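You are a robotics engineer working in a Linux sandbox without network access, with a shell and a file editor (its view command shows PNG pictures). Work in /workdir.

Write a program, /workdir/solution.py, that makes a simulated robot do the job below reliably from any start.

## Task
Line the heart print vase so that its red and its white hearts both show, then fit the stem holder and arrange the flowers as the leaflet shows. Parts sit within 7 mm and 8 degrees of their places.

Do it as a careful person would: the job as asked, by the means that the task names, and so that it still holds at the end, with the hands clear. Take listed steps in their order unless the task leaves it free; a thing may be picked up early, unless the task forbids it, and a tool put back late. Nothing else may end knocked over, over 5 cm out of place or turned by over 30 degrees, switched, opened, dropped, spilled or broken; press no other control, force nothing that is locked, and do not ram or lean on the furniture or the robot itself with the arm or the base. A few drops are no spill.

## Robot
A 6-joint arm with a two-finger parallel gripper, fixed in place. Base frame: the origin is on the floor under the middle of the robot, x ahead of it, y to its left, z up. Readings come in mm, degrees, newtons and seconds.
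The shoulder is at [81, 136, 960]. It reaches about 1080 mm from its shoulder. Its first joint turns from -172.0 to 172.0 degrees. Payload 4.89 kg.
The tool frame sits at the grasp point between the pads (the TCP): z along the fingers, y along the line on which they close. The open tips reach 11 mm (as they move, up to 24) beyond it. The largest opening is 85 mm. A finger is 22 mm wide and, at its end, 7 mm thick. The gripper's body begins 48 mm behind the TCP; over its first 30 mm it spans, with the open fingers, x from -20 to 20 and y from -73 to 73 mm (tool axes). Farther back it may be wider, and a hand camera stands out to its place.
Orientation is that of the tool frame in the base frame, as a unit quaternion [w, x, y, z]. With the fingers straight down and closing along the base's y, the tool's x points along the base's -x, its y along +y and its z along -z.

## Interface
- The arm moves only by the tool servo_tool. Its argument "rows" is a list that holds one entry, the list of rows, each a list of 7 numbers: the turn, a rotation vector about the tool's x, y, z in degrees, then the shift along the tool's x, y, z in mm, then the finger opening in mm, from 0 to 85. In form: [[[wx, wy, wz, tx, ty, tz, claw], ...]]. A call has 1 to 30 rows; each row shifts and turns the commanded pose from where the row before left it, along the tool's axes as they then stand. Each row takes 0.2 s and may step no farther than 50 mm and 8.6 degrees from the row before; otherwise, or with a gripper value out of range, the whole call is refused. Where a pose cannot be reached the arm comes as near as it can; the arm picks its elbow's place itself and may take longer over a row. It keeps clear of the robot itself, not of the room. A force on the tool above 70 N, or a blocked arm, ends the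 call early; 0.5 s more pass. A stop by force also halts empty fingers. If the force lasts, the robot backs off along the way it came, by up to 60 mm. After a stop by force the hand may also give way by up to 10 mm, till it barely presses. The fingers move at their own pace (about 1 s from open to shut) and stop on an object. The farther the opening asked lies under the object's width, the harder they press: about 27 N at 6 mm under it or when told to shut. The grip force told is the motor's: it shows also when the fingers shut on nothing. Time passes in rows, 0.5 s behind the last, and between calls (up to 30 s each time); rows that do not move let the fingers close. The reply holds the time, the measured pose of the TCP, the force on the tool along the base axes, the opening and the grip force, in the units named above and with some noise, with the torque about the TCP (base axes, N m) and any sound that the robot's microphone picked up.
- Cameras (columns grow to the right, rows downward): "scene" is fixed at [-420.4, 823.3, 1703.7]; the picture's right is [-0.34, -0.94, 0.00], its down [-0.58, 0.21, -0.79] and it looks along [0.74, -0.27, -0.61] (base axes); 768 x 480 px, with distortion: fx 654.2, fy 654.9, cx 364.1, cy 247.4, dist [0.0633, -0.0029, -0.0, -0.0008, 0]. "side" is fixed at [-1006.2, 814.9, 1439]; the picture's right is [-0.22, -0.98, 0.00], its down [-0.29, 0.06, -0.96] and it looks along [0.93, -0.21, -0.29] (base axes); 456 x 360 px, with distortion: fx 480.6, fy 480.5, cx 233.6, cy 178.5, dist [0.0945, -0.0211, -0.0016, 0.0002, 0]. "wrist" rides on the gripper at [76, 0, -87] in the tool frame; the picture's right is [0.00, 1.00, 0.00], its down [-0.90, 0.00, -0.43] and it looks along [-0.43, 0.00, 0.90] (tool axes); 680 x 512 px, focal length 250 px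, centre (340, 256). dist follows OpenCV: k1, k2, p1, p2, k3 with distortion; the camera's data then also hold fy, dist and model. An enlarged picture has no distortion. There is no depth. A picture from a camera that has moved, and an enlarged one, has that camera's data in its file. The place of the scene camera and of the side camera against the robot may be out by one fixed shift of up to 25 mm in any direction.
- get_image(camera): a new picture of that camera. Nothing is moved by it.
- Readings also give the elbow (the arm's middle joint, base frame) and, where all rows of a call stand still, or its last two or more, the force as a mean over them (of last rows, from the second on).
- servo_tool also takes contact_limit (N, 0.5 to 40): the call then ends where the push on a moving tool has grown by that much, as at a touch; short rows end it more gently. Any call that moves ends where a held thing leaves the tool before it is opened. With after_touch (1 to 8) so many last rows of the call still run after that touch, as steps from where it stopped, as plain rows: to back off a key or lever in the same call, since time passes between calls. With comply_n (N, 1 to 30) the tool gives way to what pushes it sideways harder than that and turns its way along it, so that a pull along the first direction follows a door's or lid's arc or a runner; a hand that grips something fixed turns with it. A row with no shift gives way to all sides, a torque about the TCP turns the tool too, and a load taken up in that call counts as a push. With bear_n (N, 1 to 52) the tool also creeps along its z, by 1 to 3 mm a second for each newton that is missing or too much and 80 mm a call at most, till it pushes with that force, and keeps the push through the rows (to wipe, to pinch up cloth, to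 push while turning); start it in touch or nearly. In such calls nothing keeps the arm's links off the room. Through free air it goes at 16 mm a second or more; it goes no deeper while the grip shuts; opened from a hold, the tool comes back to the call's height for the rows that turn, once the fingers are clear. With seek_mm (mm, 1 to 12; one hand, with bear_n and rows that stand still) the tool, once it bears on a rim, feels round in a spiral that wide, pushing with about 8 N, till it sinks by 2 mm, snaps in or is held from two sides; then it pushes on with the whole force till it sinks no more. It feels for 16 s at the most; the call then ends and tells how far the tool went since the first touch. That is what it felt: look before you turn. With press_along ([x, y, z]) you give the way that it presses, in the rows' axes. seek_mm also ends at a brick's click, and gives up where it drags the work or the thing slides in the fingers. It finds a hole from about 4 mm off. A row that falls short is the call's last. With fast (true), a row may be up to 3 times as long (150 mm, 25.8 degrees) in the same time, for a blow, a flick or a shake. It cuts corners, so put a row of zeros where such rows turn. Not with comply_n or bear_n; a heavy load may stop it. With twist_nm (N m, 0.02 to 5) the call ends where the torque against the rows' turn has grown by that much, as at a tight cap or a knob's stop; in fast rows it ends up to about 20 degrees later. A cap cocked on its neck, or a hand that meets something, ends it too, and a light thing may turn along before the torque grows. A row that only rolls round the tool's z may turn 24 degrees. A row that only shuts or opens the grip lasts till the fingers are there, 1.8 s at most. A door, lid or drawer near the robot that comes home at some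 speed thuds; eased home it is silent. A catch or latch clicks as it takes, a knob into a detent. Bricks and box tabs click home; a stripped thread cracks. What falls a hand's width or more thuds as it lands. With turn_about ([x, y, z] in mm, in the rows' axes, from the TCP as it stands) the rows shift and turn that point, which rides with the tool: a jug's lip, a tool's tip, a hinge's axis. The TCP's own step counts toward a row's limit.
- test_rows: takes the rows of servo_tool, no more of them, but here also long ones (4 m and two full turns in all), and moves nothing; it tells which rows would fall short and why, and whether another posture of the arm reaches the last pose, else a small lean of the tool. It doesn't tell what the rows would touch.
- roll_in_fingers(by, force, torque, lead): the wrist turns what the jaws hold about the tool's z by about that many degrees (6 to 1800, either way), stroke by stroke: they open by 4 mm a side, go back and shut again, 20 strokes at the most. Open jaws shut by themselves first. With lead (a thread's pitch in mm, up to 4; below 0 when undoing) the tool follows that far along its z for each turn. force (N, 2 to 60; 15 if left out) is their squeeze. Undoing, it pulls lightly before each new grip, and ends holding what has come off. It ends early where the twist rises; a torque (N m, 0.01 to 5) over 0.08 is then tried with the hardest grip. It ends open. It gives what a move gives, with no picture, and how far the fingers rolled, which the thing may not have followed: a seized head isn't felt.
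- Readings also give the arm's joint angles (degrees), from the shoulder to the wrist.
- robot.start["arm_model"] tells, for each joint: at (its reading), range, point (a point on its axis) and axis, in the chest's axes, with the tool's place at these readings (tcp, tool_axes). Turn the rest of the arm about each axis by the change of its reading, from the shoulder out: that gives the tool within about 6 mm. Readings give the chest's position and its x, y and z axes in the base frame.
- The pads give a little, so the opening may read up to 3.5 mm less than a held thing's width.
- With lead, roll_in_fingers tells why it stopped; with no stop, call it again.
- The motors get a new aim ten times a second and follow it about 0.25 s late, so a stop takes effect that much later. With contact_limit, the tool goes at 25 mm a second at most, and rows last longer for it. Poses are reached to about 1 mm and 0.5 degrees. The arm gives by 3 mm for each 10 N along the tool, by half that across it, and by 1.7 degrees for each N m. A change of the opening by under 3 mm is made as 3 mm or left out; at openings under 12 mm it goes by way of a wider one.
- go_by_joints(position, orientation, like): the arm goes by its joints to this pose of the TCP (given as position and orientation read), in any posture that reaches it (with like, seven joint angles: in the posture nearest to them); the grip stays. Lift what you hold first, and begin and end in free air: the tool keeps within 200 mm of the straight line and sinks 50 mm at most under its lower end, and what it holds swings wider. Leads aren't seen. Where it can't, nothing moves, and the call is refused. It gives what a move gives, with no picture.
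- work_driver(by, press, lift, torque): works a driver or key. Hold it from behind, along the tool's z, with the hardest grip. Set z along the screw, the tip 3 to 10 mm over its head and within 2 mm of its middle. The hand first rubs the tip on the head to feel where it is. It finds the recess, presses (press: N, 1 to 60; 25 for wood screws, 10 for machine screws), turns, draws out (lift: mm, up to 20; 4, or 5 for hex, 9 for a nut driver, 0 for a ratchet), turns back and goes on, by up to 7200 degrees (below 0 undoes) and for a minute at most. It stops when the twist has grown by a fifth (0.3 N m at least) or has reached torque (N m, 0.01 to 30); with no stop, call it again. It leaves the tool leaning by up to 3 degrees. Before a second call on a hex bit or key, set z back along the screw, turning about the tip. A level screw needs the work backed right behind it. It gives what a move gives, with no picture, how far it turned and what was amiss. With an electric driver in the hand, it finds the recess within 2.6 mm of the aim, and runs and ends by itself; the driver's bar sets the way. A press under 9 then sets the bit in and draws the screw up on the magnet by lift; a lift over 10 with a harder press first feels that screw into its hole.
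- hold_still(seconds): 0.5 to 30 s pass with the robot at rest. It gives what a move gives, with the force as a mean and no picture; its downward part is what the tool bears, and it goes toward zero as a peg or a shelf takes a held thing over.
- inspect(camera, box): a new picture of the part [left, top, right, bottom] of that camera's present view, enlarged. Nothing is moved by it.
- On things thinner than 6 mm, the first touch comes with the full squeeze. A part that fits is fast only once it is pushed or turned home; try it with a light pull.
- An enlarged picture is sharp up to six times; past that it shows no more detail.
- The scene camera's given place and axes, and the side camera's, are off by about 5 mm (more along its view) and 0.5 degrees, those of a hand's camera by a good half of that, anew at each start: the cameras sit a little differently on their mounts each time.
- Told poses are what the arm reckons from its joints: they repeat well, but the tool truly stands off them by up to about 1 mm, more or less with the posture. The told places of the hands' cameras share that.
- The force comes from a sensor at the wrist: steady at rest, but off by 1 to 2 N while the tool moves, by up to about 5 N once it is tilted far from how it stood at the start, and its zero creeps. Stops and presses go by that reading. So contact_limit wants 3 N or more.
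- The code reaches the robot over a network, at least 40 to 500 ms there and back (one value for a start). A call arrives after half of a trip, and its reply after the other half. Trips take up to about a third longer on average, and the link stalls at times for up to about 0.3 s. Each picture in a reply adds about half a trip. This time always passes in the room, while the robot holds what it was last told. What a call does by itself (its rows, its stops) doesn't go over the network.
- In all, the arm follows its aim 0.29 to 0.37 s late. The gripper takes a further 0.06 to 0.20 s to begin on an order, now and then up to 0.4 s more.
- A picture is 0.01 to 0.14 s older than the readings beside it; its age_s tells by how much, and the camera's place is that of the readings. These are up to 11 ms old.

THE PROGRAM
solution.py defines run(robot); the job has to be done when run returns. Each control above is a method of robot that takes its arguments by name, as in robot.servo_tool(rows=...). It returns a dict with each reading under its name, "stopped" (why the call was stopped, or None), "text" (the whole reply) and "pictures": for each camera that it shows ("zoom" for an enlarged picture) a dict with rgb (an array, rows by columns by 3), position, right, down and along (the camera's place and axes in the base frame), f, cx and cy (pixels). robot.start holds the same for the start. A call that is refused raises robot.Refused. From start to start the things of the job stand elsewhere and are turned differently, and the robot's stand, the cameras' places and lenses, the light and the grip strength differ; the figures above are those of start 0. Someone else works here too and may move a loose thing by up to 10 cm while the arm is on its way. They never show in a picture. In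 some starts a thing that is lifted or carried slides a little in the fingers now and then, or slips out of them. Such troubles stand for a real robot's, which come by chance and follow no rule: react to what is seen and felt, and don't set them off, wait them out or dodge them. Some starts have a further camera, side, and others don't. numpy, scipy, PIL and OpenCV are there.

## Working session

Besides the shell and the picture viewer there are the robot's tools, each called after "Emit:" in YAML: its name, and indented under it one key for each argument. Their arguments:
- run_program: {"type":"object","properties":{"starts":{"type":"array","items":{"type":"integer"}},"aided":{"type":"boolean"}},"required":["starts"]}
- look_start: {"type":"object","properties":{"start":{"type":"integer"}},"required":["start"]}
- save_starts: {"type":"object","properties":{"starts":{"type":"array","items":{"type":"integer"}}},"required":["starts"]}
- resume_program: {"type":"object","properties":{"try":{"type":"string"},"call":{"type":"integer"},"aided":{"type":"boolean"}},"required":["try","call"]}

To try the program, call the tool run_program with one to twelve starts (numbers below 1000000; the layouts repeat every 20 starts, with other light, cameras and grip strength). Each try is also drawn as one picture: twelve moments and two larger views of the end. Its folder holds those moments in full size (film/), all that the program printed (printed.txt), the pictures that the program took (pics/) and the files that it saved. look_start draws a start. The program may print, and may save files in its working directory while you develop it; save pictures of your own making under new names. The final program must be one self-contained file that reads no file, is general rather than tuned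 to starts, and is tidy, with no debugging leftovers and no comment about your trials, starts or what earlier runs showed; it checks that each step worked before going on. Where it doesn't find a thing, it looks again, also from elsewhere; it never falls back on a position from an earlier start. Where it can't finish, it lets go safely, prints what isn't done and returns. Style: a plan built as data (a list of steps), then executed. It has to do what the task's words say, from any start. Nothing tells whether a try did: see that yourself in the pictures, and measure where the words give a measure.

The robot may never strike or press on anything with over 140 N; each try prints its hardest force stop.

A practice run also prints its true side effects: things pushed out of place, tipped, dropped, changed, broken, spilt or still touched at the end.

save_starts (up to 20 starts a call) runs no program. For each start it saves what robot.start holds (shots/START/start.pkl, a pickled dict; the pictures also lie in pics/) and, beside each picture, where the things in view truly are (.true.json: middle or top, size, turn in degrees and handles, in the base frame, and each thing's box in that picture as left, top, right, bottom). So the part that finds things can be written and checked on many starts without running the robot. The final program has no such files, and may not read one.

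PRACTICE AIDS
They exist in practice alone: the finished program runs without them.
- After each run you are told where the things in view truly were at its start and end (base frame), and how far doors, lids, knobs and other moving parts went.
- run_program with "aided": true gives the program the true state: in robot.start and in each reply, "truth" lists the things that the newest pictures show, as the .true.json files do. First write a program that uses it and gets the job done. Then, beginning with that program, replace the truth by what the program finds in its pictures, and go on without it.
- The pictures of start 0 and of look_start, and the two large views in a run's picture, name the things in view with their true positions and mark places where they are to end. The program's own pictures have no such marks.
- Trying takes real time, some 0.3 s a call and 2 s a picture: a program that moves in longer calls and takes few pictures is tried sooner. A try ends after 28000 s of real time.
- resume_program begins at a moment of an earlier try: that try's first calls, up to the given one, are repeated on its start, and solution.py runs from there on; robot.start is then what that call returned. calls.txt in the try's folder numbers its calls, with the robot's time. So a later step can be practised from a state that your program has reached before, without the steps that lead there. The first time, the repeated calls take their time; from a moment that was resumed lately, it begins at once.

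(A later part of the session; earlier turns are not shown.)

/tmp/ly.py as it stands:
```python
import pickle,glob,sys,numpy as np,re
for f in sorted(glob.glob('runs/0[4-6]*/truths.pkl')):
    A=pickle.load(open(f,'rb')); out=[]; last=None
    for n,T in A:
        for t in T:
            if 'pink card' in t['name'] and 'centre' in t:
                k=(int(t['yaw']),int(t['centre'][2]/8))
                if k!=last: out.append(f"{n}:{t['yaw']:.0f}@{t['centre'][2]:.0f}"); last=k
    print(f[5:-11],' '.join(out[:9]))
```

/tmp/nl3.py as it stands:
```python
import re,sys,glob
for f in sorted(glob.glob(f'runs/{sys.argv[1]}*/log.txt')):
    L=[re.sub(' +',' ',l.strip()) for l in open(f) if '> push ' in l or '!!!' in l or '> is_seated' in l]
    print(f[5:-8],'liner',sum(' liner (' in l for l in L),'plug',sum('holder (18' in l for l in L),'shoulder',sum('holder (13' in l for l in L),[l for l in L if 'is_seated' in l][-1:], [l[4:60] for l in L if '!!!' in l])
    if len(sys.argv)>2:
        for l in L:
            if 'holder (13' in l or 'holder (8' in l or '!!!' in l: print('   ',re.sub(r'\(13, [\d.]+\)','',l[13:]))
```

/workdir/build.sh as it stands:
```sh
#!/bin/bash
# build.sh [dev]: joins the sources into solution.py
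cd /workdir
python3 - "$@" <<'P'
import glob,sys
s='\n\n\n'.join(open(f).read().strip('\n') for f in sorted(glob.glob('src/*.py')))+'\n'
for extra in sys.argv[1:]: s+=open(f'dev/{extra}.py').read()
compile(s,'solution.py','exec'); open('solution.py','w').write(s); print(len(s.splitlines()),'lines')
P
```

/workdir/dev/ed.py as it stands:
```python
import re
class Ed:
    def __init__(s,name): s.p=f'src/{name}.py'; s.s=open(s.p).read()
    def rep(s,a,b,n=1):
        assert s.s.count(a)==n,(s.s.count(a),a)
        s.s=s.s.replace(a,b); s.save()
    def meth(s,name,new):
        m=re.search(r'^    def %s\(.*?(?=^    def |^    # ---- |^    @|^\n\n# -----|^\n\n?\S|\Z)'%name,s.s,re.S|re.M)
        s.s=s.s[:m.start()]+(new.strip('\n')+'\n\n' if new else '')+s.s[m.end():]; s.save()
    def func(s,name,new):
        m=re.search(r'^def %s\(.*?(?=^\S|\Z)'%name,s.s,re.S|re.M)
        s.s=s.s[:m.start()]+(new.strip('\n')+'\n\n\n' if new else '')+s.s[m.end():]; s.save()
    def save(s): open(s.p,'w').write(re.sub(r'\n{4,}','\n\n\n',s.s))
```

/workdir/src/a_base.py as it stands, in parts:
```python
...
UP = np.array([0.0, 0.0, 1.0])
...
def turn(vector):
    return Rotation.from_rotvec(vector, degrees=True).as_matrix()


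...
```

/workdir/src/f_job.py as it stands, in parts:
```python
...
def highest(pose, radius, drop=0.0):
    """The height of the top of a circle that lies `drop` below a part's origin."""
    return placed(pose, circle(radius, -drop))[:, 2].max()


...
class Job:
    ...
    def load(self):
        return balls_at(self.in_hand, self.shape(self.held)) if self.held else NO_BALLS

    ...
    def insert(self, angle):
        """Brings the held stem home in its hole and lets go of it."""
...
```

Emit:
run_program:
  starts: [145,141,101,78,87,110]
  aided: true

```text
start 145: the program ran to its end; ended at 133 s after 81 calls; force stops 0; side effects: none; picture: runs/075_start145/film.png
truly, at the start (base frame, mm): heart print vase middle [533.0, 653.0, 833.0], turned 39.0 degrees; pink card liner middle [416.0, 848.0, 831.0], turned -38.0 degrees; stem holder middle [350.0, 765.0, 796.0], turned -38.0 degrees; heart pick middle [703.0, 546.0, 864.0], turned -40.0 degrees; red rose middle [644.0, 594.0, 847.0], turned -40.0 degrees; white rosebud middle [565.0, 498.0, 831.0], turned -40.0 degrees; red rose middle [760.0, 498.0, 847.0], turned -40.0 degrees; pink rosebud middle [622.0, 451.0, 830.0], turned -40.0 degrees; red rose middle [605.0, 548.0, 848.0], turned -40.0 degrees; white rosebud middle [679.0, 403.0, 831.0], turned -40.0 degrees; red rose middle [718.0, 449.0, 848.0], turned -40.0 degrees; pink rosebud middle [661.0, 498.0, 831.0], turned -40.0 degrees; red card liner middle [252.0, 841.0, 831.0], turned -38.0 degrees
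truly, at the end (base frame, mm): heart print vase middle [533.0, 653.0, 833.0], turned 39.0 degrees; pink card liner middle [533.0, 653.0, 836.0], turned -84.0 degrees; stem holder middle [533.0, 653.0, 903.0], turned -39.0 degrees; heart pick middle [703.0, 546.0, 864.0], turned -40.0 degrees; red rose middle [644.0, 594.0, 847.0], turned -40.0 degrees; white rosebud middle [565.0, 498.0, 831.0], turned -40.0 degrees; red rose middle [760.0, 498.0, 847.0], turned -40.0 degrees; pink rosebud middle [622.0, 451.0, 830.0], turned -40.0 degrees; red rose middle [605.0, 548.0, 848.0], turned -40.0 degrees; white rosebud middle [679.0, 403.0, 831.0], turned -40.0 degrees; red rose middle [718.0, 449.0, 848.0], turned -40.0 degrees; pink rosebud middle [661.0, 498.0, 831.0], turned -40.0 degrees; stem block middle [662.0, 498.0, 780.0], turned -40.0 degrees; leaflet middle [771.0, 700.0, 893.0], turned -45.0 degrees; red card liner middle [252.0, 841.0, 831.0], turned -38.0 degrees; liner board middle [334.0, 845.0, 764.0], turned -38.0 degrees
Trying to line the vase with the pink liner: the pink liner is not where it was.
All done.

start 141: the program ran to its end; ended at 115 s after 70 calls; force stops 0; side effects: none; picture: runs/075_start141/film.png
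truly, at the start (base frame, mm): heart print vase middle [535.0, 692.0, 833.0], turned 30.0 degrees; pink card liner middle [404.0, 818.0, 831.0], turned -45.0 degrees; stem holder middle [329.0, 743.0, 796.0], turned -45.0 degrees; heart pick middle [709.0, 531.0, 864.0], turned -60.0 degrees; red rose middle [670.0, 597.0, 848.0], turned -60.0 degrees; white rosebud middle [563.0, 532.0, 831.0], turned -60.0 degrees; red rose middle [745.0, 466.0, 848.0], turned -60.0 degrees; pink rosebud middle [601.0, 470.0, 831.0], turned -60.0 degrees; red rose middle [617.0, 566.0, 848.0], turned -60.0 degrees; white rosebud middle [638.0, 405.0, 831.0], turned -60.0 degrees; red rose middle [691.0, 435.0, 848.0], turned -60.0 degrees; pink rosebud middle [653.0, 500.0, 831.0], turned -60.0 degrees
truly, at the end (base frame, mm): heart print vase middle [535.0, 692.0, 833.0], turned 30.0 degrees; pink card liner middle [534.0, 692.0, 836.0], turned -40.0 degrees; stem holder middle [534.0, 692.0, 904.0], turned -38.0 degrees; heart pick middle [709.0, 531.0, 864.0], turned -60.0 degrees; red rose middle [670.0, 597.0, 848.0], turned -60.0 degrees; white rosebud middle [563.0, 532.0, 831.0], turned -60.0 degrees; red rose middle [745.0, 466.0, 848.0], turned -60.0 degrees; pink rosebud middle [601.0, 470.0, 831.0], turned -60.0 degrees; red rose middle [617.0, 566.0, 848.0], turned -60.0 degrees; white rosebud middle [638.0, 405.0, 831.0], turned -60.0 degrees; red rose middle [691.0, 435.0, 848.0], turned -60.0 degrees; pink rosebud middle [653.0, 500.0, 831.0], turned -60.0 degrees; leaflet middle [771.0, 700.0, 893.0], turned -45.0 degrees; stem block middle [654.0, 500.0, 780.0], turned -60.0 degrees; liner board middle [322.0, 824.0, 764.0], turned -45.0 degrees; red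 card liner middle [240.0, 829.0, 831.0], turned -45.0 degrees
All done.

start 101: the program ran to its end; ended at 136 s after 79 calls; force stops 0; side effects: none; picture: runs/075_start101/film.png
truly, at the start (base frame, mm): heart print vase middle [534.0, 692.0, 833.0], turned 30.0 degrees; pink card liner middle [403.0, 818.0, 831.0], turned -45.0 degrees; stem holder middle [329.0, 743.0, 796.0], turned -45.0 degrees; heart pick middle [709.0, 531.0, 864.0], turned -60.0 degrees; red rose middle [670.0, 597.0, 848.0], turned -60.0 degrees; white rosebud middle [563.0, 533.0, 831.0], turned -60.0 degrees; red rose middle [745.0, 466.0, 848.0], turned -60.0 degrees; pink rosebud middle [600.0, 470.0, 831.0], turned -60.0 degrees; red rose middle [617.0, 566.0, 848.0], turned -60.0 degrees; white rosebud middle [638.0, 405.0, 831.0], turned -60.0 degrees; red rose middle [691.0, 435.0, 848.0], turned -60.0 degrees; pink rosebud middle [653.0, 500.0, 831.0], turned -60.0 degrees
truly, at the end (base frame, mm): heart print vase middle [534.0, 692.0, 833.0], turned 30.0 degrees; pink card liner middle [534.0, 693.0, 836.0], turned -83.0 degrees; stem holder middle [535.0, 691.0, 903.0], turned -37.0 degrees; heart pick middle [709.0, 531.0, 864.0], turned -60.0 degrees; red rose middle [670.0, 597.0, 848.0], turned -60.0 degrees; white rosebud middle [563.0, 533.0, 831.0], turned -60.0 degrees; red rose middle [745.0, 466.0, 848.0], turned -60.0 degrees; pink rosebud middle [600.0, 470.0, 831.0], turned -60.0 degrees; red rose middle [617.0, 566.0, 848.0], turned -60.0 degrees; white rosebud middle [638.0, 405.0, 831.0], turned -60.0 degrees; red rose middle [691.0, 435.0, 848.0], turned -60.0 degrees; pink rosebud middle [653.0, 500.0, 831.0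], turned -60.0 degrees; leaflet middle [770.0, 700.0, 893.0], turned -45.0 degrees; stem block middle [654.0, 500.0, 780.0], turned -60.0 degrees; liner board middle [321.0, 824.0, 764.0], turned -45.0 degrees; red card liner middle [239.0, 830.0, 831.0], turned -45.0 degrees
Trying to line the vase with the pink liner: the pink liner is not where it was.
All done.

start 78: the program ran to its end; ended at 100 s after 66 calls; force stops 0; side effects: none; picture: runs/075_start78/film.png
truly, at the start (base frame, mm): heart print vase middle [520.0, 639.0, 833.0], turned 44.0 degrees; pink card liner middle [402.0, 822.0, 831.0], turned -41.0 degrees; stem holder middle [333.0, 742.0, 796.0], turned -41.0 degrees; heart pick middle [693.0, 559.0, 864.0], turned -45.0 degrees; red rose middle [638.0, 611.0, 847.0], turned -45.0 degrees; white rosebud middle [552.0, 522.0, 831.0], turned -45.0 degrees; red rose middle [745.0, 506.0, 847.0], turned -44.0 degrees; pink rosebud middle [604.0, 471.0, 831.0], turned -45.0 degrees; red rose middle [595.0, 568.0, 848.0], turned -45.0 degrees; white rosebud middle [658.0, 419.0, 831.0], turned -45.0 degrees; red rose middle [700.0, 461.0, 848.0], turned -45.0 degrees; pink rosebud middle [647.0, 514.0, 831.0], turned -45.0 degrees
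truly, at the end (base frame, mm): heart print vase middle [520.0, 639.0, 833.0], turned 44.0 degrees; pink card liner middle [519.0, 639.0, 836.0], turned -40.0 degrees; stem holder middle [520.0, 639.0, 903.0], turned -39.0 degrees; heart pick middle [693.0, 559.0, 864.0], turned -45.0 degrees; red rose middle [638.0, 611.0, 847.0], turned -45.0 degrees; white rosebud middle [552.0, 522.0, 831.0], turned -45.0 degrees; red rose middle [745.0, 506.0, 847.0], turned -44.0 degrees; pink rosebud middle [604.0, 471.0, 831.0], turned -45.0 degrees; red rose middle [595.0, 568.0, 848.0], turned -45.0 degrees; white rosebud middle [658.0, 419.0, 831.0], turned -45.0 degrees; red rose middle [700.0, 461.0, 848.0], turned -45.0 degrees; pink rosebud middle [647.0, 514.0, 831.0], turned -45.0 degrees; stem block middle [648.0, 514.0, 780.0], turned -45.0 degrees; leaflet middle [773.0, 671.0, 893.0], turned -45.0 degrees; red card liner middle [238.0, 822.0, 831.0], turned -41.0 degrees; liner board middle [320.0, 822.0, 764.0], turned -41.0 degrees
All done.

start 87: the program ran to its end; ended at 131 s after 79 calls; force stops 0; side effects: none; picture: runs/075_start87/film.png
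truly, at the start (base frame, mm): heart print vase middle [528.0, 686.0, 833.0], turned 50.0 degrees; pink card liner middle [400.0, 814.0, 831.0], turned -48.0 degrees; stem holder middle [322.0, 743.0, 796.0], turned -48.0 degrees; heart pick middle [694.0, 522.0, 864.0], turned -57.0 degrees; red rose middle [652.0, 585.0, 847.0], turned -57.0 degrees; white rosebud middle [548.0, 516.0, 831.0], turned -57.0 degrees; red rose middle [734.0, 460.0, 847.0], turned -57.0 degrees; pink rosebud middle [589.0, 455.0, 831.0], turned -57.0 degrees; red rose middle [601.0, 552.0, 848.0], turned -57.0 degrees; white rosebud middle [629.0, 392.0, 831.0], turned -57.0 degrees; red rose middle [681.0, 425.0, 848.0], turned -57.0 degrees; pink rosebud middle [640.0, 488.0, 831.0], turned -57.0 degrees
truly, at the end (base frame, mm): heart print vase middle [528.0, 686.0, 833.0], turned 50.0 degrees; pink card liner middle [529.0, 685.0, 835.0], turned -59.0 degrees; stem holder middle [528.0, 685.0, 903.0], turned -37.0 degrees; heart pick middle [694.0, 522.0, 864.0], turned -57.0 degrees; red rose middle [652.0, 585.0, 847.0], turned -57.0 degrees; white rosebud middle [548.0, 516.0, 831.0], turned -57.0 degrees; red rose middle [734.0, 460.0, 847.0], turned -57.0 degrees; pink rosebud middle [589.0, 455.0, 831.0], turned -57.0 degrees; red rose middle [601.0, 552.0, 848.0], turned -57.0 degrees; white rosebud middle [629.0, 392.0, 831.0], turned -57.0 degrees; red rose middle [681.0, 425.0, 848.0], turned -57.0 degrees; pink rosebud middle [640.0, 488.0, 831.0], turned -57.0 degrees; leaflet middle [754.0, 709.0, 893.0], turned -45.0 degrees; stem block middle [641.0, 488.0, 780.0], turned -57.0 degrees; liner board middle [319.0, 824.0, 764.0], turned -48.0 degrees; red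 card liner middle [237.0, 834.0, 831.0], turned -48.0 degrees
All done.

start 110: the program ran to its end; ended at 109 s after 67 calls; force stops 0; side effects: none; picture: runs/075_start110/film.png
truly, at the start (base frame, mm): heart print vase middle [481.0, 692.0, 833.0], turned 22.0 degrees; pink card liner middle [394.0, 807.0, 831.0], turned -49.0 degrees; stem holder middle [314.0, 737.0, 796.0], turned -49.0 degrees; heart pick middle [678.0, 538.0, 864.0], turned -31.0 degrees; red rose middle [612.0, 577.0, 847.0], turned -31.0 degrees; white rosebud middle [549.0, 470.0, 831.0], turned -31.0 degrees; red rose middle [740.0, 500.0, 847.0], turned -31.0 degrees; pink rosebud middle [612.0, 433.0, 831.0], turned -31.0 degrees; red rose middle [580.0, 525.0, 848.0], turned -31.0 degrees; white rosebud middle [676.0, 394.0, 831.0], turned -31.0 degrees; red rose middle [708.0, 446.0, 848.0], turned -31.0 degrees; pink rosebud middle [643.0, 484.0, 831.0], turned -31.0 degrees
truly, at the end (base frame, mm): heart print vase middle [481.0, 692.0, 833.0], turned 22.0 degrees; pink card liner middle [482.0, 691.0, 836.0], turned -55.0 degrees; stem holder middle [482.0, 691.0, 903.0], turned -35.0 degrees; heart pick middle [678.0, 538.0, 864.0], turned -31.0 degrees; red rose middle [612.0, 577.0, 847.0], turned -31.0 degrees; white rosebud middle [549.0, 470.0, 831.0], turned -31.0 degrees; red rose middle [740.0, 500.0, 847.0], turned -31.0 degrees; pink rosebud middle [612.0, 433.0, 831.0], turned -31.0 degrees; red rose middle [580.0, 525.0, 848.0], turned -31.0 degrees; white rosebud middle [676.0, 394.0, 831.0], turned -31.0 degrees; red rose middle [708.0, 446.0, 848.0], turned -31.0 degrees; pink rosebud middle [643.0, 484.0, 831.0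], turned -31.0 degrees; red card liner middle [231.0, 830.0, 831.0], turned -49.0 degrees; liner board middle [313.0, 818.0, 764.0], turned -49.0 degrees; white card liner middle [313.0, 900.0, 831.0], turned -49.0 degrees; stem block middle [644.0, 485.0, 780.0], turned -31.0 degrees
All done.
```

```bash
cd /workdir && python3 /tmp/nl3.py 075 v | cut -c1-190; python3 /tmp/ly.py 2>/dev/null | tail -1; sed 's/0\[4-6\]\*/075*/' /tmp/ly.py > /tmp/ly4.py; python3 /tmp/ly4.py; sed -n '/=== step 1/,/!!!/p' runs/075_start145/log.txt | head -40 | tail -22 | cut -c1-170
```

```text
075_start101 liner 1 plug 1 shoulder 1 ['> is_seated True [ 0.3 -0.7 6.7] (1.0s)'] ["Trouble('the pink liner is not where it was')"]
    the pink liner is not where it was')
     (13.0, 13.0) z0.2 xy[0.6 0. ] lean[-0.2 -0.2] al2.2 T [534 692 833]y30t0 [534 693 836]y-83t1 [535 692 903]y-37t0
     (8, 14) z0.3 xy[ 0.6 -0.1] lean[-0.2 -0.1] al2.2 T [534 692 833]y30t0 [534 693 836]y-83t1 [535 692 903]y-37t0
075_start110 liner 1 plug 1 shoulder 1 ['> is_seated True [ 0.1 -0.6 6.8] (0.9s)'] []
     (13.0, 13.0) z0.4 xy[-0. -0.] lean[-0.2 -0.2] al2.2 T [481 692 833]y22t0 [483 691 836]y-55t0 [482 691 904]y-35t0
     (8, 14) z0.3 xy[-0.2 -0.4] lean[-0.3 0. ] al2.2 T [481 692 833]y22t0 [482 691 836]y-55t0 [481 691 903]y-35t0
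075_start141 liner 1 plug 1 shoulder 1 ['> is_seated True [-1.2 -0.3 6.7] (1.0s)'] []
     (13.0, 13.0) z1.2 xy[ 0.1 -0. ] lean[-0.1 -0.3] al2.2 T [535 692 833]y30t0 [534 692 836]y-40t1 [535 692 904]y-38t0
     (8, 14) z0.7 xy[-0.7 0.3] lean[-0.4 -0.2] al2.2 T [535 692 833]y30t0 [534 692 836]y-40t0 [534 691 904]y-38t0
075_start145 liner 1 plug 2 shoulder 1 ['> is_seated True [ 0.3 -0.3 6.3] (1.0s)'] ["Trouble('the pink liner is not where it was')"]
    the pink liner is not where it was')
     (13.0, 13.0) z0.1 xy[0.3 0.4] lean[-0.5 0.2] al2.2 T [533 653 833]y39t0 [533 653 836]y-84t0 [533 653 904]y-39t0
     (8, 14) z-0.2 xy[0.2 0.3] lean[-0.4 0. ] al2.2 T [533 653 833]y39t0 [533 653 836]y-84t0 [533 653 904]y-39t0
075_start78 liner 1 plug 1 shoulder 1 ['> is_seated True [-0.7 -0. 6.7] (1.0s)'] []
     (13.0, 13.0) z0.2 xy[-0.7 0.1] lean[0. 0.3] al2.2 T [520 639 833]y44t0 [519 640 836]y-41t0 [520 639 903]y-39t0
     (8, 14) z0.4 xy[-0.5 -0.1] lean[-0.1 0.2] al2.2 T [520 639 833]y44t0 [519 639 836]y-41t0 [520 639 904]y-39t0
075_start87 liner 1 plug 1 shoulder 3 ['> is_seated True [-0.4 -1.6 7. ] (1.0s)'] []
     (13.0, 13.0) z3.5 xy[1.4 0.4] lean[-3.1 -0. ] al2.2 T [528 686 833]y50t0 [530 684 836]y-59t0 [530 685 907]y-37t2
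     (13.0, 13.65) z3.2 xy[-0.4 0.9] lean[ 0.5 -2.9] al2.5 T [528 686 833]y50t0 [528 685 836]y-60t1 [528 686 906]y-37t3
     (13.0, 14.3) z0.4 xy[-0.6 -0.2] lean[-0. 0.1] al2.8 T [528 685 833]y50t0 [529 685 835]y-59t0 [528 685 904]y-37t0
     (8, 14) z0.6 xy[-0.4 -0.4] lean[0. 0.4] al2.8 T [528 686 833]y50t0 [529 685 835]y-59t0 [528 685 904]y-37t0
068_start145 1:-38@831 30:-39@832 32:-39@881 33:-39@994 35:-39@973 39:-39@954 41:-39@864 42:-40@835 66:-39@835
075_start101 1:-45@831 39:-45@880 40:-83@996 42:-83@974 43:-83@953 45:-83@863 46:-84@835 69:-83@836
075_start110 1:-49@831 28:-49@881 29:-57@993 31:-57@973 32:-57@953 34:-57@864 35:-55@835
075_start141 1:-45@831 30:-46@832 32:-46@881 33:-38@993 35:-38@974 36:-38@953 38:-38@863 39:-41@835 61:-40@836
075_start145 1:-38@831 21:-39@831 36:-39@832 37:-40@832 39:-40@882 40:-85@993 42:-85@972 44:-85@952 46:-85@865
075_start78 1:-41@831 30:-41@881 31:-40@994 33:-40@974 34:-40@953 36:-40@864 37:-41@835 63:-40@836
075_start87 1:-48@831 27:-48@832 28:-48@881 29:-60@993 31:-60@973 32:-60@952 34:-60@863 35:-59@835 60:-58@835
       > route [413. 843. 938.] 
 21   37.7 travel<pick<line_vase              3 [413.7 842.4 938.2] F [-2.   0.7  0.1] g 85.3 0.0  
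 22        look<check<pick                    inspect [210, 88, 469, 283]
       > fit liner_edges [417.4 849.1 893.3] d[ 0.5  0.3 -0.7] turn[-0.1  0.1 -0. ] q=0.34 
       > fit liner_edges [372.  863.5 892.5] d[ 0.1  1.3 -1.5] turn[-0.3 -0.1  0. ] q=1.00 
!!! Trouble('the pink liner is not where it was')
=== step 1 line_vase [] after call 25 wall 45s cpu 11s
       > route [ 491.  602. 1030.] 
 26   45.9 travel<view<find                   7 [ 490.7  601.5 1029.3] F [-1.6  0.9  0.5] g 85.3 0.0  
 27        look<view<find                     inspect [230, 146, 458, 318]
       > heart_print 0.28 
       > fit vase_edges [533.7 653.6 904.3] d[ 0.6  0.2 -0.7] turn[ 0.1 -0.2 -0. ] q=0.74 
       > fit vase_edges [533.6 653.4 904.1] d[ 0.5  0.8 -0.9] turn[ 0. -0. -0.] q=0.81 
       > heart_print 0.24 
 28        look<is_lined<line_vase            inspect [260, 156, 425, 280]
       > fit liner_outline [532.  654.3 897.9] d[-1.7  0.9 -0.1] turn[-0.1 -0.1  0. ] q=0.20 
       > is_lined False 
       > route [ 345.  802. 1018.] 
 29   49.1 travel<view<find                   7 [ 344.   802.6 1018.3] F [-1.   0.3 -0.5] g 85.3 0.1  
 30        look<view<find                     inspect [221, 124, 475, 316]
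       > fit liner_edges [371.5 863.3 892.6] d[-0.5 -0.2 -1.4] turn[ 0.1 -0.2 -0. ] q=0.84 
       > fit liner_edges [371.5 863.  892.8] d[ 0.5  0.5 -1.2] turn[-0.1 -0.3 -0. ] q=0.84 
```

```bash
cd /workdir && python3 - <<'E'
import sys; sys.path.insert(0,'dev')
from ed import Ed
e=Ed('f_job')
e.rep('highest(','top_of(',3)
e.rep("(6.2 - self.allowance)   # a tight liner may let it go no deeper","(6.2 - self.allowance)     # a tight liner may hold it up")
E
cat > dev/x_off.py <<'E'

_ov=Job.over_vase
def _ov2(self,height,axes):
    if self.held is self.liner: axes[:]=turn(9*UP)@axes
    return _ov(self,height,axes)
Job.over_vase=_ov2
E
./build.sh dbg x_off; cp -r src dev/src_075
```

```text
1948 lines
```

Emit:
run_program:
  starts: [145,141,130]
  aided: true

```text
start 145: the program ran to its end; ended at 492 s after 309 calls; force stops 0; side effects: none; picture: runs/076_start145/film.png
truly, at the start (base frame, mm): heart print vase middle [533.0, 653.0, 833.0], turned 39.0 degrees; pink card liner middle [416.0, 848.0, 831.0], turned -38.0 degrees; stem holder middle [350.0, 765.0, 796.0], turned -38.0 degrees; heart pick middle [703.0, 546.0, 864.0], turned -40.0 degrees; red rose middle [644.0, 594.0, 847.0], turned -40.0 degrees; white rosebud middle [565.0, 498.0, 831.0], turned -40.0 degrees; red rose middle [760.0, 498.0, 847.0], turned -40.0 degrees; pink rosebud middle [622.0, 451.0, 830.0], turned -40.0 degrees; red rose middle [605.0, 548.0, 848.0], turned -40.0 degrees; white rosebud middle [679.0, 403.0, 831.0], turned -40.0 degrees; red rose middle [718.0, 449.0, 848.0], turned -40.0 degrees; pink rosebud middle [661.0, 498.0, 831.0], turned -40.0 degrees; red card liner middle [252.0, 841.0, 831.0], turned -38.0 degrees
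truly, at the end (base frame, mm): heart print vase middle [533.0, 653.0, 833.0], turned 39.0 degrees; pink card liner middle [532.0, 653.0, 835.0], turned -32.0 degrees; stem holder middle [532.0, 652.0, 905.0], turned -32.0 degrees; heart pick middle [536.0, 654.0, 995.0], turned -32.0 degrees; red rose middle [496.0, 676.0, 962.0], turned -121.0 degrees; white rosebud middle [570.0, 662.0, 945.0], turned 47.0 degrees; red rose middle [511.0, 615.0, 963.0], turned -78.0 degrees; pink rosebud middle [525.0, 690.0, 946.0], turned -103.0 degrees; red rose middle [557.0, 690.0, 961.0], turned -47.0 degrees; white rosebud middle [495.0, 646.0, 947.0], turned -54.0 degrees; red rose middle [570.0, 630.0, 962.0], turned 27.0 degrees; pink rosebud middle [543.0, 616.0, 946.0], turned 27.0 degrees
truly, parts that move: butterfly box flap turns from 0 (shut) to 95 (open) degrees: -0 at the start, -0 to -0 on the way, -0 at the end
Trying to fit the stem holder: the holder does not go home.
All done.

start 141: the program ran to its end; ended at 303 s after 217 calls; force stops 0; side effects: stem on the floor; picture: runs/076_start141/film.png
truly, at the start (base frame, mm): heart print vase middle [535.0, 692.0, 833.0], turned 30.0 degrees; pink card liner middle [404.0, 818.0, 831.0], turned -45.0 degrees; stem holder middle [329.0, 743.0, 796.0], turned -45.0 degrees; heart pick middle [709.0, 531.0, 864.0], turned -60.0 degrees; red rose middle [670.0, 597.0, 848.0], turned -60.0 degrees; white rosebud middle [563.0, 532.0, 831.0], turned -60.0 degrees; red rose middle [745.0, 466.0, 848.0], turned -60.0 degrees; pink rosebud middle [601.0, 470.0, 831.0], turned -60.0 degrees; red rose middle [617.0, 566.0, 848.0], turned -60.0 degrees; white rosebud middle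 [638.0, 405.0, 831.0], turned -60.0 degrees; red rose middle [691.0, 435.0, 848.0], turned -60.0 degrees; pink rosebud middle [653.0, 500.0, 831.0], turned -60.0 degrees
truly, at the end (base frame, mm): heart print vase middle [535.0, 692.0, 833.0], turned 30.0 degrees; pink card liner middle [535.0, 692.0, 835.0], turned -38.0 degrees; stem holder middle [535.0, 693.0, 903.0], turned -38.0 degrees; heart pick middle [532.0, 693.0, 994.0], turned -38.0 degrees; red rose middle [670.0, 596.0, 847.0], turned -60.0 degrees; white rosebud middle [563.0, 532.0, 831.0], turned -60.0 degrees; red rose middle [746.0, 466.0, 847.0], turned -60.0 degrees; pink rosebud middle [601.0, 470.0, 831.0], turned -60.0 degrees; red rose middle [617.0, 566.0, 848.0], turned -60.0 degrees; white rosebud middle [679.0, 516.0, 9.0], turned 124.0 degrees; red rose middle [691.0, 434.0, 847.0], turned -60.0 degrees; pink rosebud middle [653.0, 500.0, 831.0], turned -60.0 degrees; stem block middle [654.0, 500.0, 780.0], turned -60.0 degrees; leaflet middle [771.0, 700.0, 893.0], turned -45.0 degrees; string art plaque middle [1050.0, 476.0, 918.0], turned -142.0 degrees; easel strut middle [1074.0, 446.0, 894.0], turned to 45.2 degrees (shut 0.0, open 45.0)
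truly, parts that move: butterfly box flap turns from 0 (shut) to 95 (open) degrees: -0 at the start, -0 to -0 on the way, -0 at the end; easel strut turns from 0 (shut) to 45 (open) degrees: 45.2 at the start, 45.2 to 45.2 on the way, 45.2 at the end
Trying to put a white rosebud in the hole at 45 degrees: that is out of reach.
Trying to put a white rosebud in the hole at 45 degrees: that is out of reach.
Trying to put a white rosebud in the hole at 45 degrees: that is out of reach.
Trying to put a white rosebud in the hole at 45 degrees: the white rosebud is not seen in the fingers.
Trying to put a white rosebud in the hole at 45 degrees: that is out of reach.
Trying to put a white rosebud in the hole at 45 degrees: that is out of reach.
Not done: put a white rosebud in the hole at 45 degrees; put a white rosebud in the hole at 225 degrees; put a pink rosebud in the hole at 135 degrees; put a pink rosebud in the hole at 315 degrees; put a red rose in the hole at 90 degrees; put a red rose in the hole at 0 degrees; put a red rose in the hole at 180 degrees; put a red rose in the hole at 270 degrees; take the hand clear

start 130: the program ran to its end; ended at 491 s after 273 calls; force stops 0; side effects: none; picture: runs/076_start130/film.png
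truly, at the start (base frame, mm): heart print vase middle [481.0, 692.0, 833.0], turned 22.0 degrees; pink card liner middle [394.0, 807.0, 831.0], turned -49.0 degrees; stem holder middle [314.0, 737.0, 796.0], turned -49.0 degrees; heart pick middle [678.0, 538.0, 864.0], turned -31.0 degrees; red rose middle [612.0, 577.0, 847.0], turned -31.0 degrees; white rosebud middle [549.0, 470.0, 831.0], turned -31.0 degrees; red rose middle [740.0, 500.0, 847.0], turned -31.0 degrees; pink rosebud middle [612.0, 433.0, 831.0], turned -31.0 degrees; red rose middle [580.0, 525.0, 848.0], turned -31.0 degrees; white rosebud middle [676.0, 394.0, 831.0], turned -31.0 degrees; red rose middle [708.0, 446.0, 848.0], turned -31.0 degrees; pink rosebud middle [643.0, 484.0, 831.0], turned -31.0 degrees
truly, at the end (base frame, mm): heart print vase middle [481.0, 691.0, 833.0], turned 22.0 degrees; pink card liner middle [482.0, 691.0, 836.0], turned -46.0 degrees; stem holder middle [482.0, 692.0, 903.0], turned -33.0 degrees; heart pick middle [481.0, 694.0, 994.0], turned -33.0 degrees; red rose middle [445.0, 715.0, 960.0], turned -73.0 degrees; white rosebud middle [520.0, 698.0, 944.0], turned 58.0 degrees; red rose middle [458.0, 655.0, 960.0], turned -51.0 degrees; pink rosebud middle [475.0, 729.0, 944.0], turned -91.0 degrees; red rose middle [506.0, 728.0, 960.0], turned 1.0 degrees; white rosebud middle [445.0, 683.0, 944.0], turned -48.0 degrees; red rose middle [518.0, 667.0, 960.0], turned 33.0 degrees; pink rosebud middle [489.0, 654.0, 944.0], turned 26.0 degrees
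truly, parts that move: butterfly box flap turns from 0 (shut) to 95 (open) degrees: -0 at the start, -0 to -0 on the way, -0 at the end
All done.
```

```bash
cd /workdir && python3 /tmp/nl3.py 076 | cut -c1-150; sed -n '/=== step 5/,$p' runs/076_start141/log.txt | sed 's/  */ /g' | cut -c1-200 | head -75
```

```text
076_start130 liner 1 plug 1 shoulder 1 ['> is_seated True [ 0.3 -0. 6.4] (0.9s)'] []
076_start141 liner 1 plug 2 shoulder 8 ['> is_seated True [-1. 0.3 6.1] (1.0s)'] ["NoWay('that is out of reach')", "NoWay('that is out of reach')", "N
076_start145 liner 1 plug 3 shoulder 12 ['> is_seated True [ 0.7 -0.6 10.6] (1.2s)'] ["Trouble('the holder does not go home')"]
=== step 5 plant ['white rosebud', 45] after call 138 wall 251s cpu 33s
 > best_grasp [26. 32.4 55. ] 
 > route [ 547. 528. 1132.] [630. 400. 938.] 
139 209.6 travel<take_stem<plant 12 [630.1 400.4 937.2] F [-0.3 0.5 0.2] g 45.6 0.0 
140 look<see_standing<take_stem inspect [205, 49, 468, 247]
 > trace white rosebud end[ 0.7 0. 34.6] head[ -0.2 -0. 123. ] seen=0.99 
141 211.0 settle<take_stem<plant 1 [629.8 399.9 937.6] F [-0.6 0.6 0.2] g 45.6 0.1 
142 212.1 settle<take_stem<plant 1 [628.9 400.4 937.5] F [-0.5 0.3 0. ] g 45.6 0.0 
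143 213.1 settle<take_stem<plant 1 [629.5 399.5 938.6] F [-0.6 0.4 0. ] g 45.6 0.1 
144 214.2 settle<take_stem<plant 1 [629.6 399.4 937.2] F [-0.6 0.5 0.1] g 45.6 0.1 
145 217.0 feel<take_stem<plant 10 [629.5 400.2 892.5] F [-0.4 0.3 0.5] g 45.6 0.0 
146 look<see_standing<take_stem inspect [194, 116, 486, 335]
 > trace white rosebud end[-0. -0. 35.6] head[ 0.5 0. 123. ] seen=0.99 
147 218.3 settle<grip_stem<take_stem 1 [629.2 399.1 892.7] F [-0.4 0.1 0.4] g 45.6 0.0 
148 221.1 grip<grip_stem<take_stem 3 [629.1 399. 893. ] F [-0.3 0.1 0.6] g 24.0 17.0 
149 look<see_neck<grip_stem inspect [266, 227, 409, 335]
 > neck_shift -0.4 
150 223.6 take_stem<plant 7 [629.4 399.1 945.3] F [-0.5 0. -0.5] g 24.0 17.7 
151 look<see_tip<take_stem inspect [197, 80, 487, 299]
 > trace white rosebud end[-0.2 -0. -0.7] head[ 2. 0.1 123. ] seen=1.00 
 > neck_shift -13.0 
 > neck_shift 0.8 
 > tip_seen [ 11. 7.4 -10.7] 
 > take_stem white rosebud lean 49 (0.8s)
 > route [586. 425. 992.] [ 420. 630. 1080.] (1.1s)
152 229.6 travel<see_held_stem<aim 19 [ 420.3 631.7 1079.7] F [-0.2 -0.7 1.1] g 24.0 17.3 
153 look<see_tip<see_held_stem inspect [205, 71, 478, 277]
 > trace white rosebud end[-0.5 -0. -2.9] head[ -2.5 -0.1 123. ] seen=1.00 
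 > neck_shift -13.8 
 > neck_shift -3.2 
 > tip_seen [ -5.2 12.1 -15.5] 
 > route [ 425. 618. 1095.] 
154 230.9 travel<see_held_stem<aim 1 [ 424.8 617.6 1094.9] F [-0.6 -0.3 0.3] g 24.0 17.9 
155 look<see_tip<see_held_stem inspect [172, 2, 498, 248]
 > trace white rosebud end[ 0.7 0. -0.7] head[ 1.2 0.1 123. ] seen=1.00 
 > neck_shift -4.0 
 > neck_shift -16.0 
 > tip_seen [ -5.2 15.6 -16.7] 
 > route [ 441. 576. 1112.] 
156 232.5 travel<see_held_stem<aim 2 [ 440.8 575.4 1111.5] F [-0.3 -0.1 0.7] g 24.0 17.5 
157 look<see_tip<see_held_stem inspect [248, 77, 435, 218]
 > trace white rosebud end[ 0.2 0. -4.1] head[ -0.2 -0. 123. ] seen=1.00 
 > neck_shift -0.8 
 > neck_shift -0.4 
 > tip_seen [ 0.4 -0.4 -0.5] 
 > see_held_stem in hand [107.2 0. 143.5] axis [-34.1 -0.1 -46. ] | at [426. 609.6 936.3] mid [ 431.7 596.5 1002.3] true [([439.0, 579.0, 1048.0], 19.0, 7, [979.0, 1117.0])] (1.2s)
!!! NoWay('that is out of reach')
158 234.2 grip<recover 3 [ 440.9 575.6 1111.4] F [-0.5 0.1 0.4] g 24.0 17.7 
159 236.8 feel<recover 9 [ 441. 575.6 1151.3] F [-0.5 -0.5 0.2] g 24.0 17.6 
=== step 5 plant ['white rosebud', 45] after call 159 wall 279s cpu 35s
 > route [ 416. 639. 1116.] 
160 238.1 travel<see_held_stem<aim 2 [ 416.4 639.1 1116.7] F [-0.3 -0.6 0.6] g 24.0 17.7 
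161 look<see_tip<see_held_stem inspect [245, 72, 438, 218]
 > trace white rosebud end[-0.2 -0. -2.4] head[ -0.2 -0. 123. ] seen=1.00 
 > neck_shift -4.8 
 > neck_shift -0.4 
 > tip_seen [-1.2 2.4 -4.4] 
 > route [ 417. 636. 1121.] 
162 239.5 travel<see_held_stem<aim 1 [ 417. 636.6 1120.8] F [-0.1 -0.1 0.2] g 24.0 17.8 
163 look<see_tip<see_held_stem inspect [201, 7, 472, 212]
 > trace white rosebud end[ 0.2 0. -2.5] head[ 0. 0. 123.] seen=1.00 
 > neck_shift 0.6 
 > neck_shift -0.4 
 > tip_seen [ 0.4 -0.3 1. ] 
 > see_held_stem in hand [107.5 0. 147.5] axis [-33.3 0. -46.6] | at [416.3 638.2 938.3] mid [ 416.8 636.9 1005.8] true [([421.0, 628.0, 1058.0], 19.0, 19, [989.0, 1127.0])] 
!!! NoWay('that is out of reach')
164 241.2 grip<recover 3 [ 417. 636.6 1120.8] F [0. 0. 0.] g 24.0 17.5 
165 243.9 feel<recover 9 [ 417.4 636.2 1161.2] F [-0.2 -0.3 -0.4] g 24.0 18.1 
=== step 5 plant ['white rosebud', 45] after call 165 wall 286s cpu 36s
 > route [ 416. 640. 1120.] 
166 245.2 travel<see_held_stem<aim 2 [ 415.9 639.5 1119.8] F [-0.3 -0.4 0.7] g 24.0 17.9 
167 look<see_tip<see_held_stem inspect [248, 71, 436, 213]
 > trace white rosebud end[ 0. 0. -2.9] head[ 0.5 0. 123. ] seen=1.00 
 > neck_shift -17.2 
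 > neck_shift -17.0 
```

```bash
cd /workdir && cat src/d_stems.py; ls runs/076_start141/pics | sed -n '45,70p' | tr '\n' ' '
```

```text
# ---------------------------------------------------------------- flowers and heart pick

@dataclass(frozen=True)
class Kind:
    name: str
    colour: str
    length: float       # from the stem's tip to the top of the head
    neck: float         # from the tip to where the head's colour begins
    collar: float       # the radius there
    head: float         # half the head's width
    squeeze: float      # the opening that holds it
    hold: float = 12.0  # how far below its top it is held
    stem_colour: str = "green"

    @property
    def bare(self):
        return self.length - 58


ROSE = Kind("red rose", "red", 169.0, 137.7, 10.3, 19.0, 24.0)
PINK_BUD = Kind("pink rosebud", "pink", 135.0, 107.5, 8.5, 15.5, 20.0)
WHITE_BUD = Kind("white rosebud", "white", 135.0, 107.5, 8.5, 15.5, 20.0)
HEART = Kind("heart pick", "red", 201.0, 160.5, 4.0, 25.0, 44.0, 15.0, "pale")
BUNCH = [HEART] + 2 * [WHITE_BUD] + 2 * [PINK_BUD] + 4 * [ROSE]
BLOCK_HOLES = np.array([[x, y, 0.0] for y in (-62, 0, 62) for x in (-75, 0, 75)])


def ramp(value, low, high):
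    return np.clip((value - low) / (high - low), 0, 1)


def greenness(rgb):
    r, g, b = np.moveaxis(rgb + 4, -1, 0)
    return 1 - np.maximum(r, b) / g


def likeness(rgb, colour):
    """How much each pixel looks like a colour, from 0 to 1."""
    r, g, b = np.moveaxis(rgb + 4, -1, 0)
    if colour == "green":
        return ramp(greenness(rgb), 0.08, 0.22)
    if colour == "red":
        return ramp(g / r, 0.42, 0.3)
    if colour == "pink":
        return ramp(g / r, 0.3, 0.4) * ramp(r * b / g ** 2, 1.15, 1.35)
    low, high = np.minimum(np.minimum(r, g), b), np.maximum(np.maximum(r, g), b)
    if colour == "white":
        return ramp(low / high, 0.6, 0.75)
    return ramp(low, 20, 120)


def head_points(kind):
    """Points well inside the head; a stem's origin is its tip, and z runs up the stem."""
    if kind is HEART:
        return np.array([[0, 0, kind.length - drop] for drop in (12, 18, 24, 30)], float)
    return np.vstack([circle(7, kind.length - drop, 3) for drop in (11, 22)])


def head_colour(view, pose, kind):
    """A white head takes on the hue of what lights it, so it is told by not being red or pink."""
    rgb = view.sample(view.project(placed(pose, head_points(kind)))).mean(0)
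    brightened = 3 * rgb    # a head may stand in the hand's shadow
    shares = {colour: likeness(brightened, colour) for colour in ("red", "pink")} | {"white": 0.3}
    return max(shares, key=shares.get)


def standing_scores(grid, views):
    """For each kind, how much it seems to stand upright in the block at each cell."""
    floor = TABLE + BLOCK_FLOOR

    def swept(view, colour, points):
        image = likeness(view.rgb, colour)
        return np.mean([view.sample(view.project(grid.points + point), image)
                        * view.inside(view.project(grid.points + point)) for point in points], 0)

    bare = [z * UP for z in TABLE + BLOCK_HEIGHT + np.arange(3, 50, 9)]
    stem = np.mean([swept(v, "green", bare) for v in views], 0)
    scores = {}
    for kind in set(BUNCH):
        heads = [swept(v, kind.colour, head_points(kind) + floor * UP) for v in views]
        scores[kind] = np.min(heads, 0) ** 2 if kind is HEART else stem * np.mean(heads, 0)
    return scores


def find_block(grid, views, kinds=None, yaws=range(-90, 90, 2)):
    """The block's pose at its holes' floor, the kinds in its holes, and each hole's score.

    `kinds` maps the numbers of the filled holes to their kinds, where these are known.
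    """
    scores = {kind: cv2.blur(cv2.dilate(np.float32(score), np.ones((3, 3))), (3, 3))
              for kind, score in standing_scores(grid, views).items()}
    anything = np.max(list(scores.values()), 0)
    maps = ({hole: scores[kind] for hole, kind in kinds.items()} if kinds
            else dict.fromkeys(range(len(BLOCK_HOLES)), anything))
    yaw, cell = grid.best_pattern(list(maps.values()), BLOCK_HOLES[list(maps)], yaws)
    pose = grid.points[cell] + (TABLE + BLOCK_FLOOR) * UP, turn(yaw * UP)
    table = np.array([[grid.read_at(scores[kind], offset)[cell] for kind in BUNCH]
                      for offset in BLOCK_HOLES @ pose[1].T])
    if not kinds:
        kinds = {hole: BUNCH[i] for hole, i in zip(*linear_sum_assignment(-table))}
    return pose, kinds, {hole: table[hole, BUNCH.index(kind)] for hole, kind in kinds.items()}


def stick_image(view, kind):
    """How much each pixel looks like a thin stem of this kind."""
    image = likeness(view.rgb, kind.stem_colour)
    return ramp(cv2.morphologyEx(image, cv2.MORPH_TOPHAT, np.ones((21, 21))), 0.1, 0.4)


def presence(views, pose, kind, sunk):
    """How much a stem seems to be at a pose, from 0 to 1; the worst view does not count.

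    A stem that is `sunk` in a hole has play there, and is looked for more loosely.
    """
    stick = placed(pose, np.arange(sunk + 3, kind.neck - 15, 4)[:, None] * UP)
    shares = []
    for view in views:
        size = int((8 if sunk else 2) * view.scale(pose[0])) | 1
        image = cv2.dilate(stick_image(view, kind), np.ones((size, size)))
        head = view.sample(view.project(placed(pose, head_points(kind))))
        pixels = view.project(stick)
        shares.append(np.mean(view.sample(pixels, image) * view.inside(pixels))
                      * min(1.0, 0.3 + likeness(head, kind.colour).mean()))
    return np.mean(sorted(shares)[1:])


def find_lying(grid, views, kind, ground):
    """The likeliest pose of a stem that lies on level ground."""
    axes = frame(np.array([1, 0, 0.04 if kind is HEART else 0.1]), LEVEL[1])
    stations = np.arange(-15, kind.length - 6, 6)
    marks = (ground + 2) * UP + stations[:, None] * axes[:, 2]
    sticks = [stick_image(view, kind) for view in views]
    heads = [likeness(view.rgb, kind.colour) - stick for view, stick in zip(views, sticks)]
    gaps = [-stick for stick in sticks]
    scores = []
    for station, mark in zip(stations, marks):
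        images = gaps if station < 0 else sticks if station < kind.neck else heads
        scores.append(sum(np.multiply(*grid.flatten(view, mark[2], image))
                          for view, image in zip(views, images)))
    yaw, cell = grid.best_pattern(scores, marks, np.arange(0, 360, 1.5))
    return grid.points[cell] + (ground + 2) * UP, turn(yaw * UP) @ axes


def heart_body():
    """The puffed heart on top of its stick."""
    u = np.radians(np.arange(-80, 130, 7))
    lobe = np.column_stack([10.6 + 13.6 * np.cos(u) + 2.5 * np.sin(u), 0 * u, 1 + 15.4 * np.sin(u)])
    rim = np.vstack([lobe, lobe * [-1, 1, 1], [[0, 0, -27.8]]])
    return np.vstack([rim * np.cos(w) + [0, 7.9 * np.sin(w), HEART.length - 17.5]
                      for w in np.radians(np.arange(-75, 76, 15))])


def heart_edges(view, pose):
    points, tangents = outline(view, pose, heart_body(), 90)
    out = np.abs(points[:, 0])
    keep = (out > 14) | ((out > 4) & (points[:, 2] < HEART.length - 25))
    return points[keep], tangents[keep]


def fit_heart(view, pose, rises):
    """The upright heart's pose, and the share of its outline that is seen."""
    fits, slack = [], (1.5, 1.5, 0.4, 1.5, 1.5, 15)
    for rise, yaw in itertools.product(rises, (0, -15, 15)):
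        guess = pose[0] + rise * UP, pose[1] @ turn(yaw * UP)
        fits.append(fit([view], heart_edges, guess, slack, (6, 4, 2.5, 1.5, 1)))
        if fits[-1][1] > 0.93:
            break
        # Print behind the heart has edges too, but is not red.
        guess = fit([view.only("red")], heart_edges, guess, slack, (6, 4, 2.5, 1.5))[0]
        fits.append(fit([view], heart_edges, guess, slack, (1.5, 1)))
    return max(fits, key=lambda found: found[1])


def trace(view, stem, kind, end, swing):
    """Follows a stem from its neck to where it ends in the picture.

    `end` is how far from the tip it should end, `swing` how far that end may be off.
    Gives the end and the neck, both on the plane through the supposed stem that faces
    the camera, and the share of the stem that was seen.
    """
    tip, axis = stem[0], stem[1][:, 2]
    side = unit(np.cross(axis, view.eye - tip))
    step, last = 0.25, kind.bare if kind.stem_colour == "green" else end + 60
    along = np.arange(end - 1.7 * swing - 5, last, step)
    across = np.arange(-swing - 12, swing + 12.01, step)
    rgb = view.sample(view.project(tip + along[:, None, None] * axis + across[:, None] * side))
    strip = likeness(rgb, kind.stem_colour)
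    if kind.stem_colour == "green":     # light from warm surroundings dulls the green
        green = greenness(rgb)
        beside = np.percentile(green, 70, axis=1, keepdims=True)
        strip = np.maximum(strip, ramp(green, -0.15, -0.03) * ramp(green - beside, 0.1, 0.22))
    core = ndimage.uniform_filter1d(strip, 15, axis=1)
    ridge = core - 0.5 * (np.roll(core, 16, 1) + np.roll(core, -16, 1))

    def columns(at_end, at_head, rows):
        share = (along[rows] - end) / (kind.length - kind.hold - end)
        offsets = np.multiply.outer(at_end, 1 - share) + np.multiply.outer(at_head, share)
        return np.clip(np.round((offsets - across[0]) / step).astype(int), 0, len(across) - 1)

    at_end, at_head = np.meshgrid(np.arange(-swing, swing + 0.1, step), np.arange(-5, 5.1, step))
    rows = np.flatnonzero(along > end + 3)[::5]
    score = ridge[rows, columns(at_end, at_head, rows)].mean(-1)
    best = np.unravel_index(ndimage.gaussian_filter(score, 1).argmax(), score.shape)
    at_end, at_head = at_end[best], at_head[best]

    rows = np.arange(len(along))
    line = columns(at_end, at_head, rows)
    middle = ndimage.uniform_filter1d(strip, 7, axis=1)[rows, line]
    level = np.percentile(middle[along > end], 75 if kind.stem_colour == "green" else 30)
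    on = np.minimum(middle, level) * (ridge[rows, line] > 0.05 * level)
    gain = on - 0.5 * level
    first = np.cumsum(np.where((gain < 0) & (along > end + swing + 4), 0.05 * gain, gain)).argmin()
    seen = float(np.mean(on[first:] > max(0.5 * level, 0.2))) * (0 < first < len(along) - 80)
    head = tip + (kind.length - kind.hold) * axis + at_head * side
    return tip + along[first] * axis + across[line[first]] * side, head, seen


def ray_to_plane(view, point, origin, normal):
    ray = point - view.eye
    return view.eye + ray * ((origin - view.eye) @ normal) / (ray @ normal)


def ray_to_sphere(view, point, centre, radius):
    """The far point where the line of sight through `point` meets a sphere."""
    ray = unit(point - view.eye)
    nearest = view.eye + ray * ((centre - view.eye) @ ray)
    return nearest + ray * np.sqrt(max(radius ** 2 - np.sum((nearest - centre) ** 2), 0))


def neck_shift(view, tip, axis, kind):
    """How much farther up a supposed stem than expected its colour gives way to the head's."""
    side, sight = unit(np.cross(axis, view.eye - tip)), unit(view.eye - tip - kind.neck * axis)
    hidden = kind.collar * (sight @ axis) / np.linalg.norm(np.cross(sight, axis))
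    shifts = np.arange(-18, 18, 0.2)
    points = tip + (kind.neck - hidden + shifts)[:, None] * axis
    across = np.linspace(-1.2, 1.2, 9)[:, None] * side
    rgb = view.sample(view.project(points[:, None] + across)).mean(1)
    hue = np.clip(np.log((rgb[:, 1] + 4) / (rgb[:, 0] + 4)), -0.7, 0.7)
    return shifts[ndimage.gaussian_filter1d(hue, 4, order=1).argmin()]
057_zoom.json 057_zoom.png 063_zoom.json 063_zoom.png 066_zoom.json 066_zoom.png 071_zoom.json 071_zoom.png 076_zoom.json 076_zoom.png 081_zoom.json 081_zoom.png 087_zoom.json 087_zoom.png 096_zoom.json 096_zoom.png 103_zoom.json 103_zoom.png 110_zoom.json 110_zoom.png 120_zoom.json 120_zoom.png 126_zoom.json 126_zoom.png 130_zoom.json 130_zoom.png 
```

```bash
cd /workdir && python3 - <<'E'
import cv2,numpy as np
ims=[cv2.resize(cv2.imread(f'runs/076_start141/pics/{n}_zoom.png'),(510,384),interpolation=cv2.INTER_AREA) for n in (149,151,153,155)]
cv2.imwrite('v/n141.png',np.vstack([np.hstack(ims[:2]),np.hstack(ims[2:])]))
import pickle
A=pickle.load(open('runs/076_start141/truths.pkl','rb'))
for n,T in A:
    if 147<n<158: print(n,[(t['centre'],t['tilt']) for t in T if 'white rose' in t['name'] and abs(t['centre'][0]-563)>3])
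E
```

```text
[ WARN:0@0.012] global loadsave.cpp:275 findDecoder imread_('runs/076_start141/pics/149_zoom.png'): can't open/read file: check file path/integrity
Traceback (most recent call last):
  File "<stdin>", line 2, in <module>
cv2.error: OpenCV(4.12.0) /io/opencv/modules/imgproc/src/resize.cpp:4208: error: (-215:Assertion failed) !ssize.empty() in function 'resize'
```

View /workdir/v/n141.png

```text
The path /workdir/v/n141.png does not exist. Please provide a valid path.
```

```bash
cd /workdir && ls runs/076_start141/pics | grep png | tr '\n' ' ' | sed 's/_zoom.png//g'; python3 - <<'E'
import pickle
A=pickle.load(open('runs/076_start141/truths.pkl','rb'))
for n,T in A:
    if 147<n<158: print(n,[(t['centre'],t['tilt']) for t in T if 'white rose' in t['name'] and abs(t['centre'][0]-563)>3])
E
```

```text
000_scene.png 000_side.png 000_wrist.png 001_wrist.png 003 005 008 011 013 016 018 021 022 024 026 030 038 041 047 049 051 054 057 063 066 071 076 081 087 096 103 110 120 126 130 135 138 140 143 148 152 154 162 164 167 173 177 179 181 183 185 190 192 196 198 201 203 205 209 212 214 216 218 220 222 224 229 231 233 235 237 239 243 148 [([639.0, 405.0, 831.0], 1)]
149 [([639.0, 405.0, 831.0], 1)]
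150 [([639.0, 405.0, 883.0], 1)]
151 [([639.0, 405.0, 883.0], 1)]
152 [([419.0, 636.0, 1016.0], 7)]
153 [([419.0, 635.0, 1016.0], 7)]
154 [([424.0, 622.0, 1032.0], 7)]
155 [([424.0, 622.0, 1032.0], 7)]
156 [([439.0, 579.0, 1048.0], 7)]
157 [([439.0, 579.0, 1048.0], 7)]
```

```bash
cd /workdir && python3 - <<'E'
import cv2,numpy as np
ims=[cv2.resize(cv2.imread(f'runs/076_start141/pics/{n}_zoom.png'),(595,448),interpolation=cv2.INTER_AREA) for n in (177,179,181,183)]
cv2.imwrite('v/n141.png',np.vstack([np.hstack(ims[:2]),np.hstack(ims[2:])]))
E
```

```text
(no output)
```

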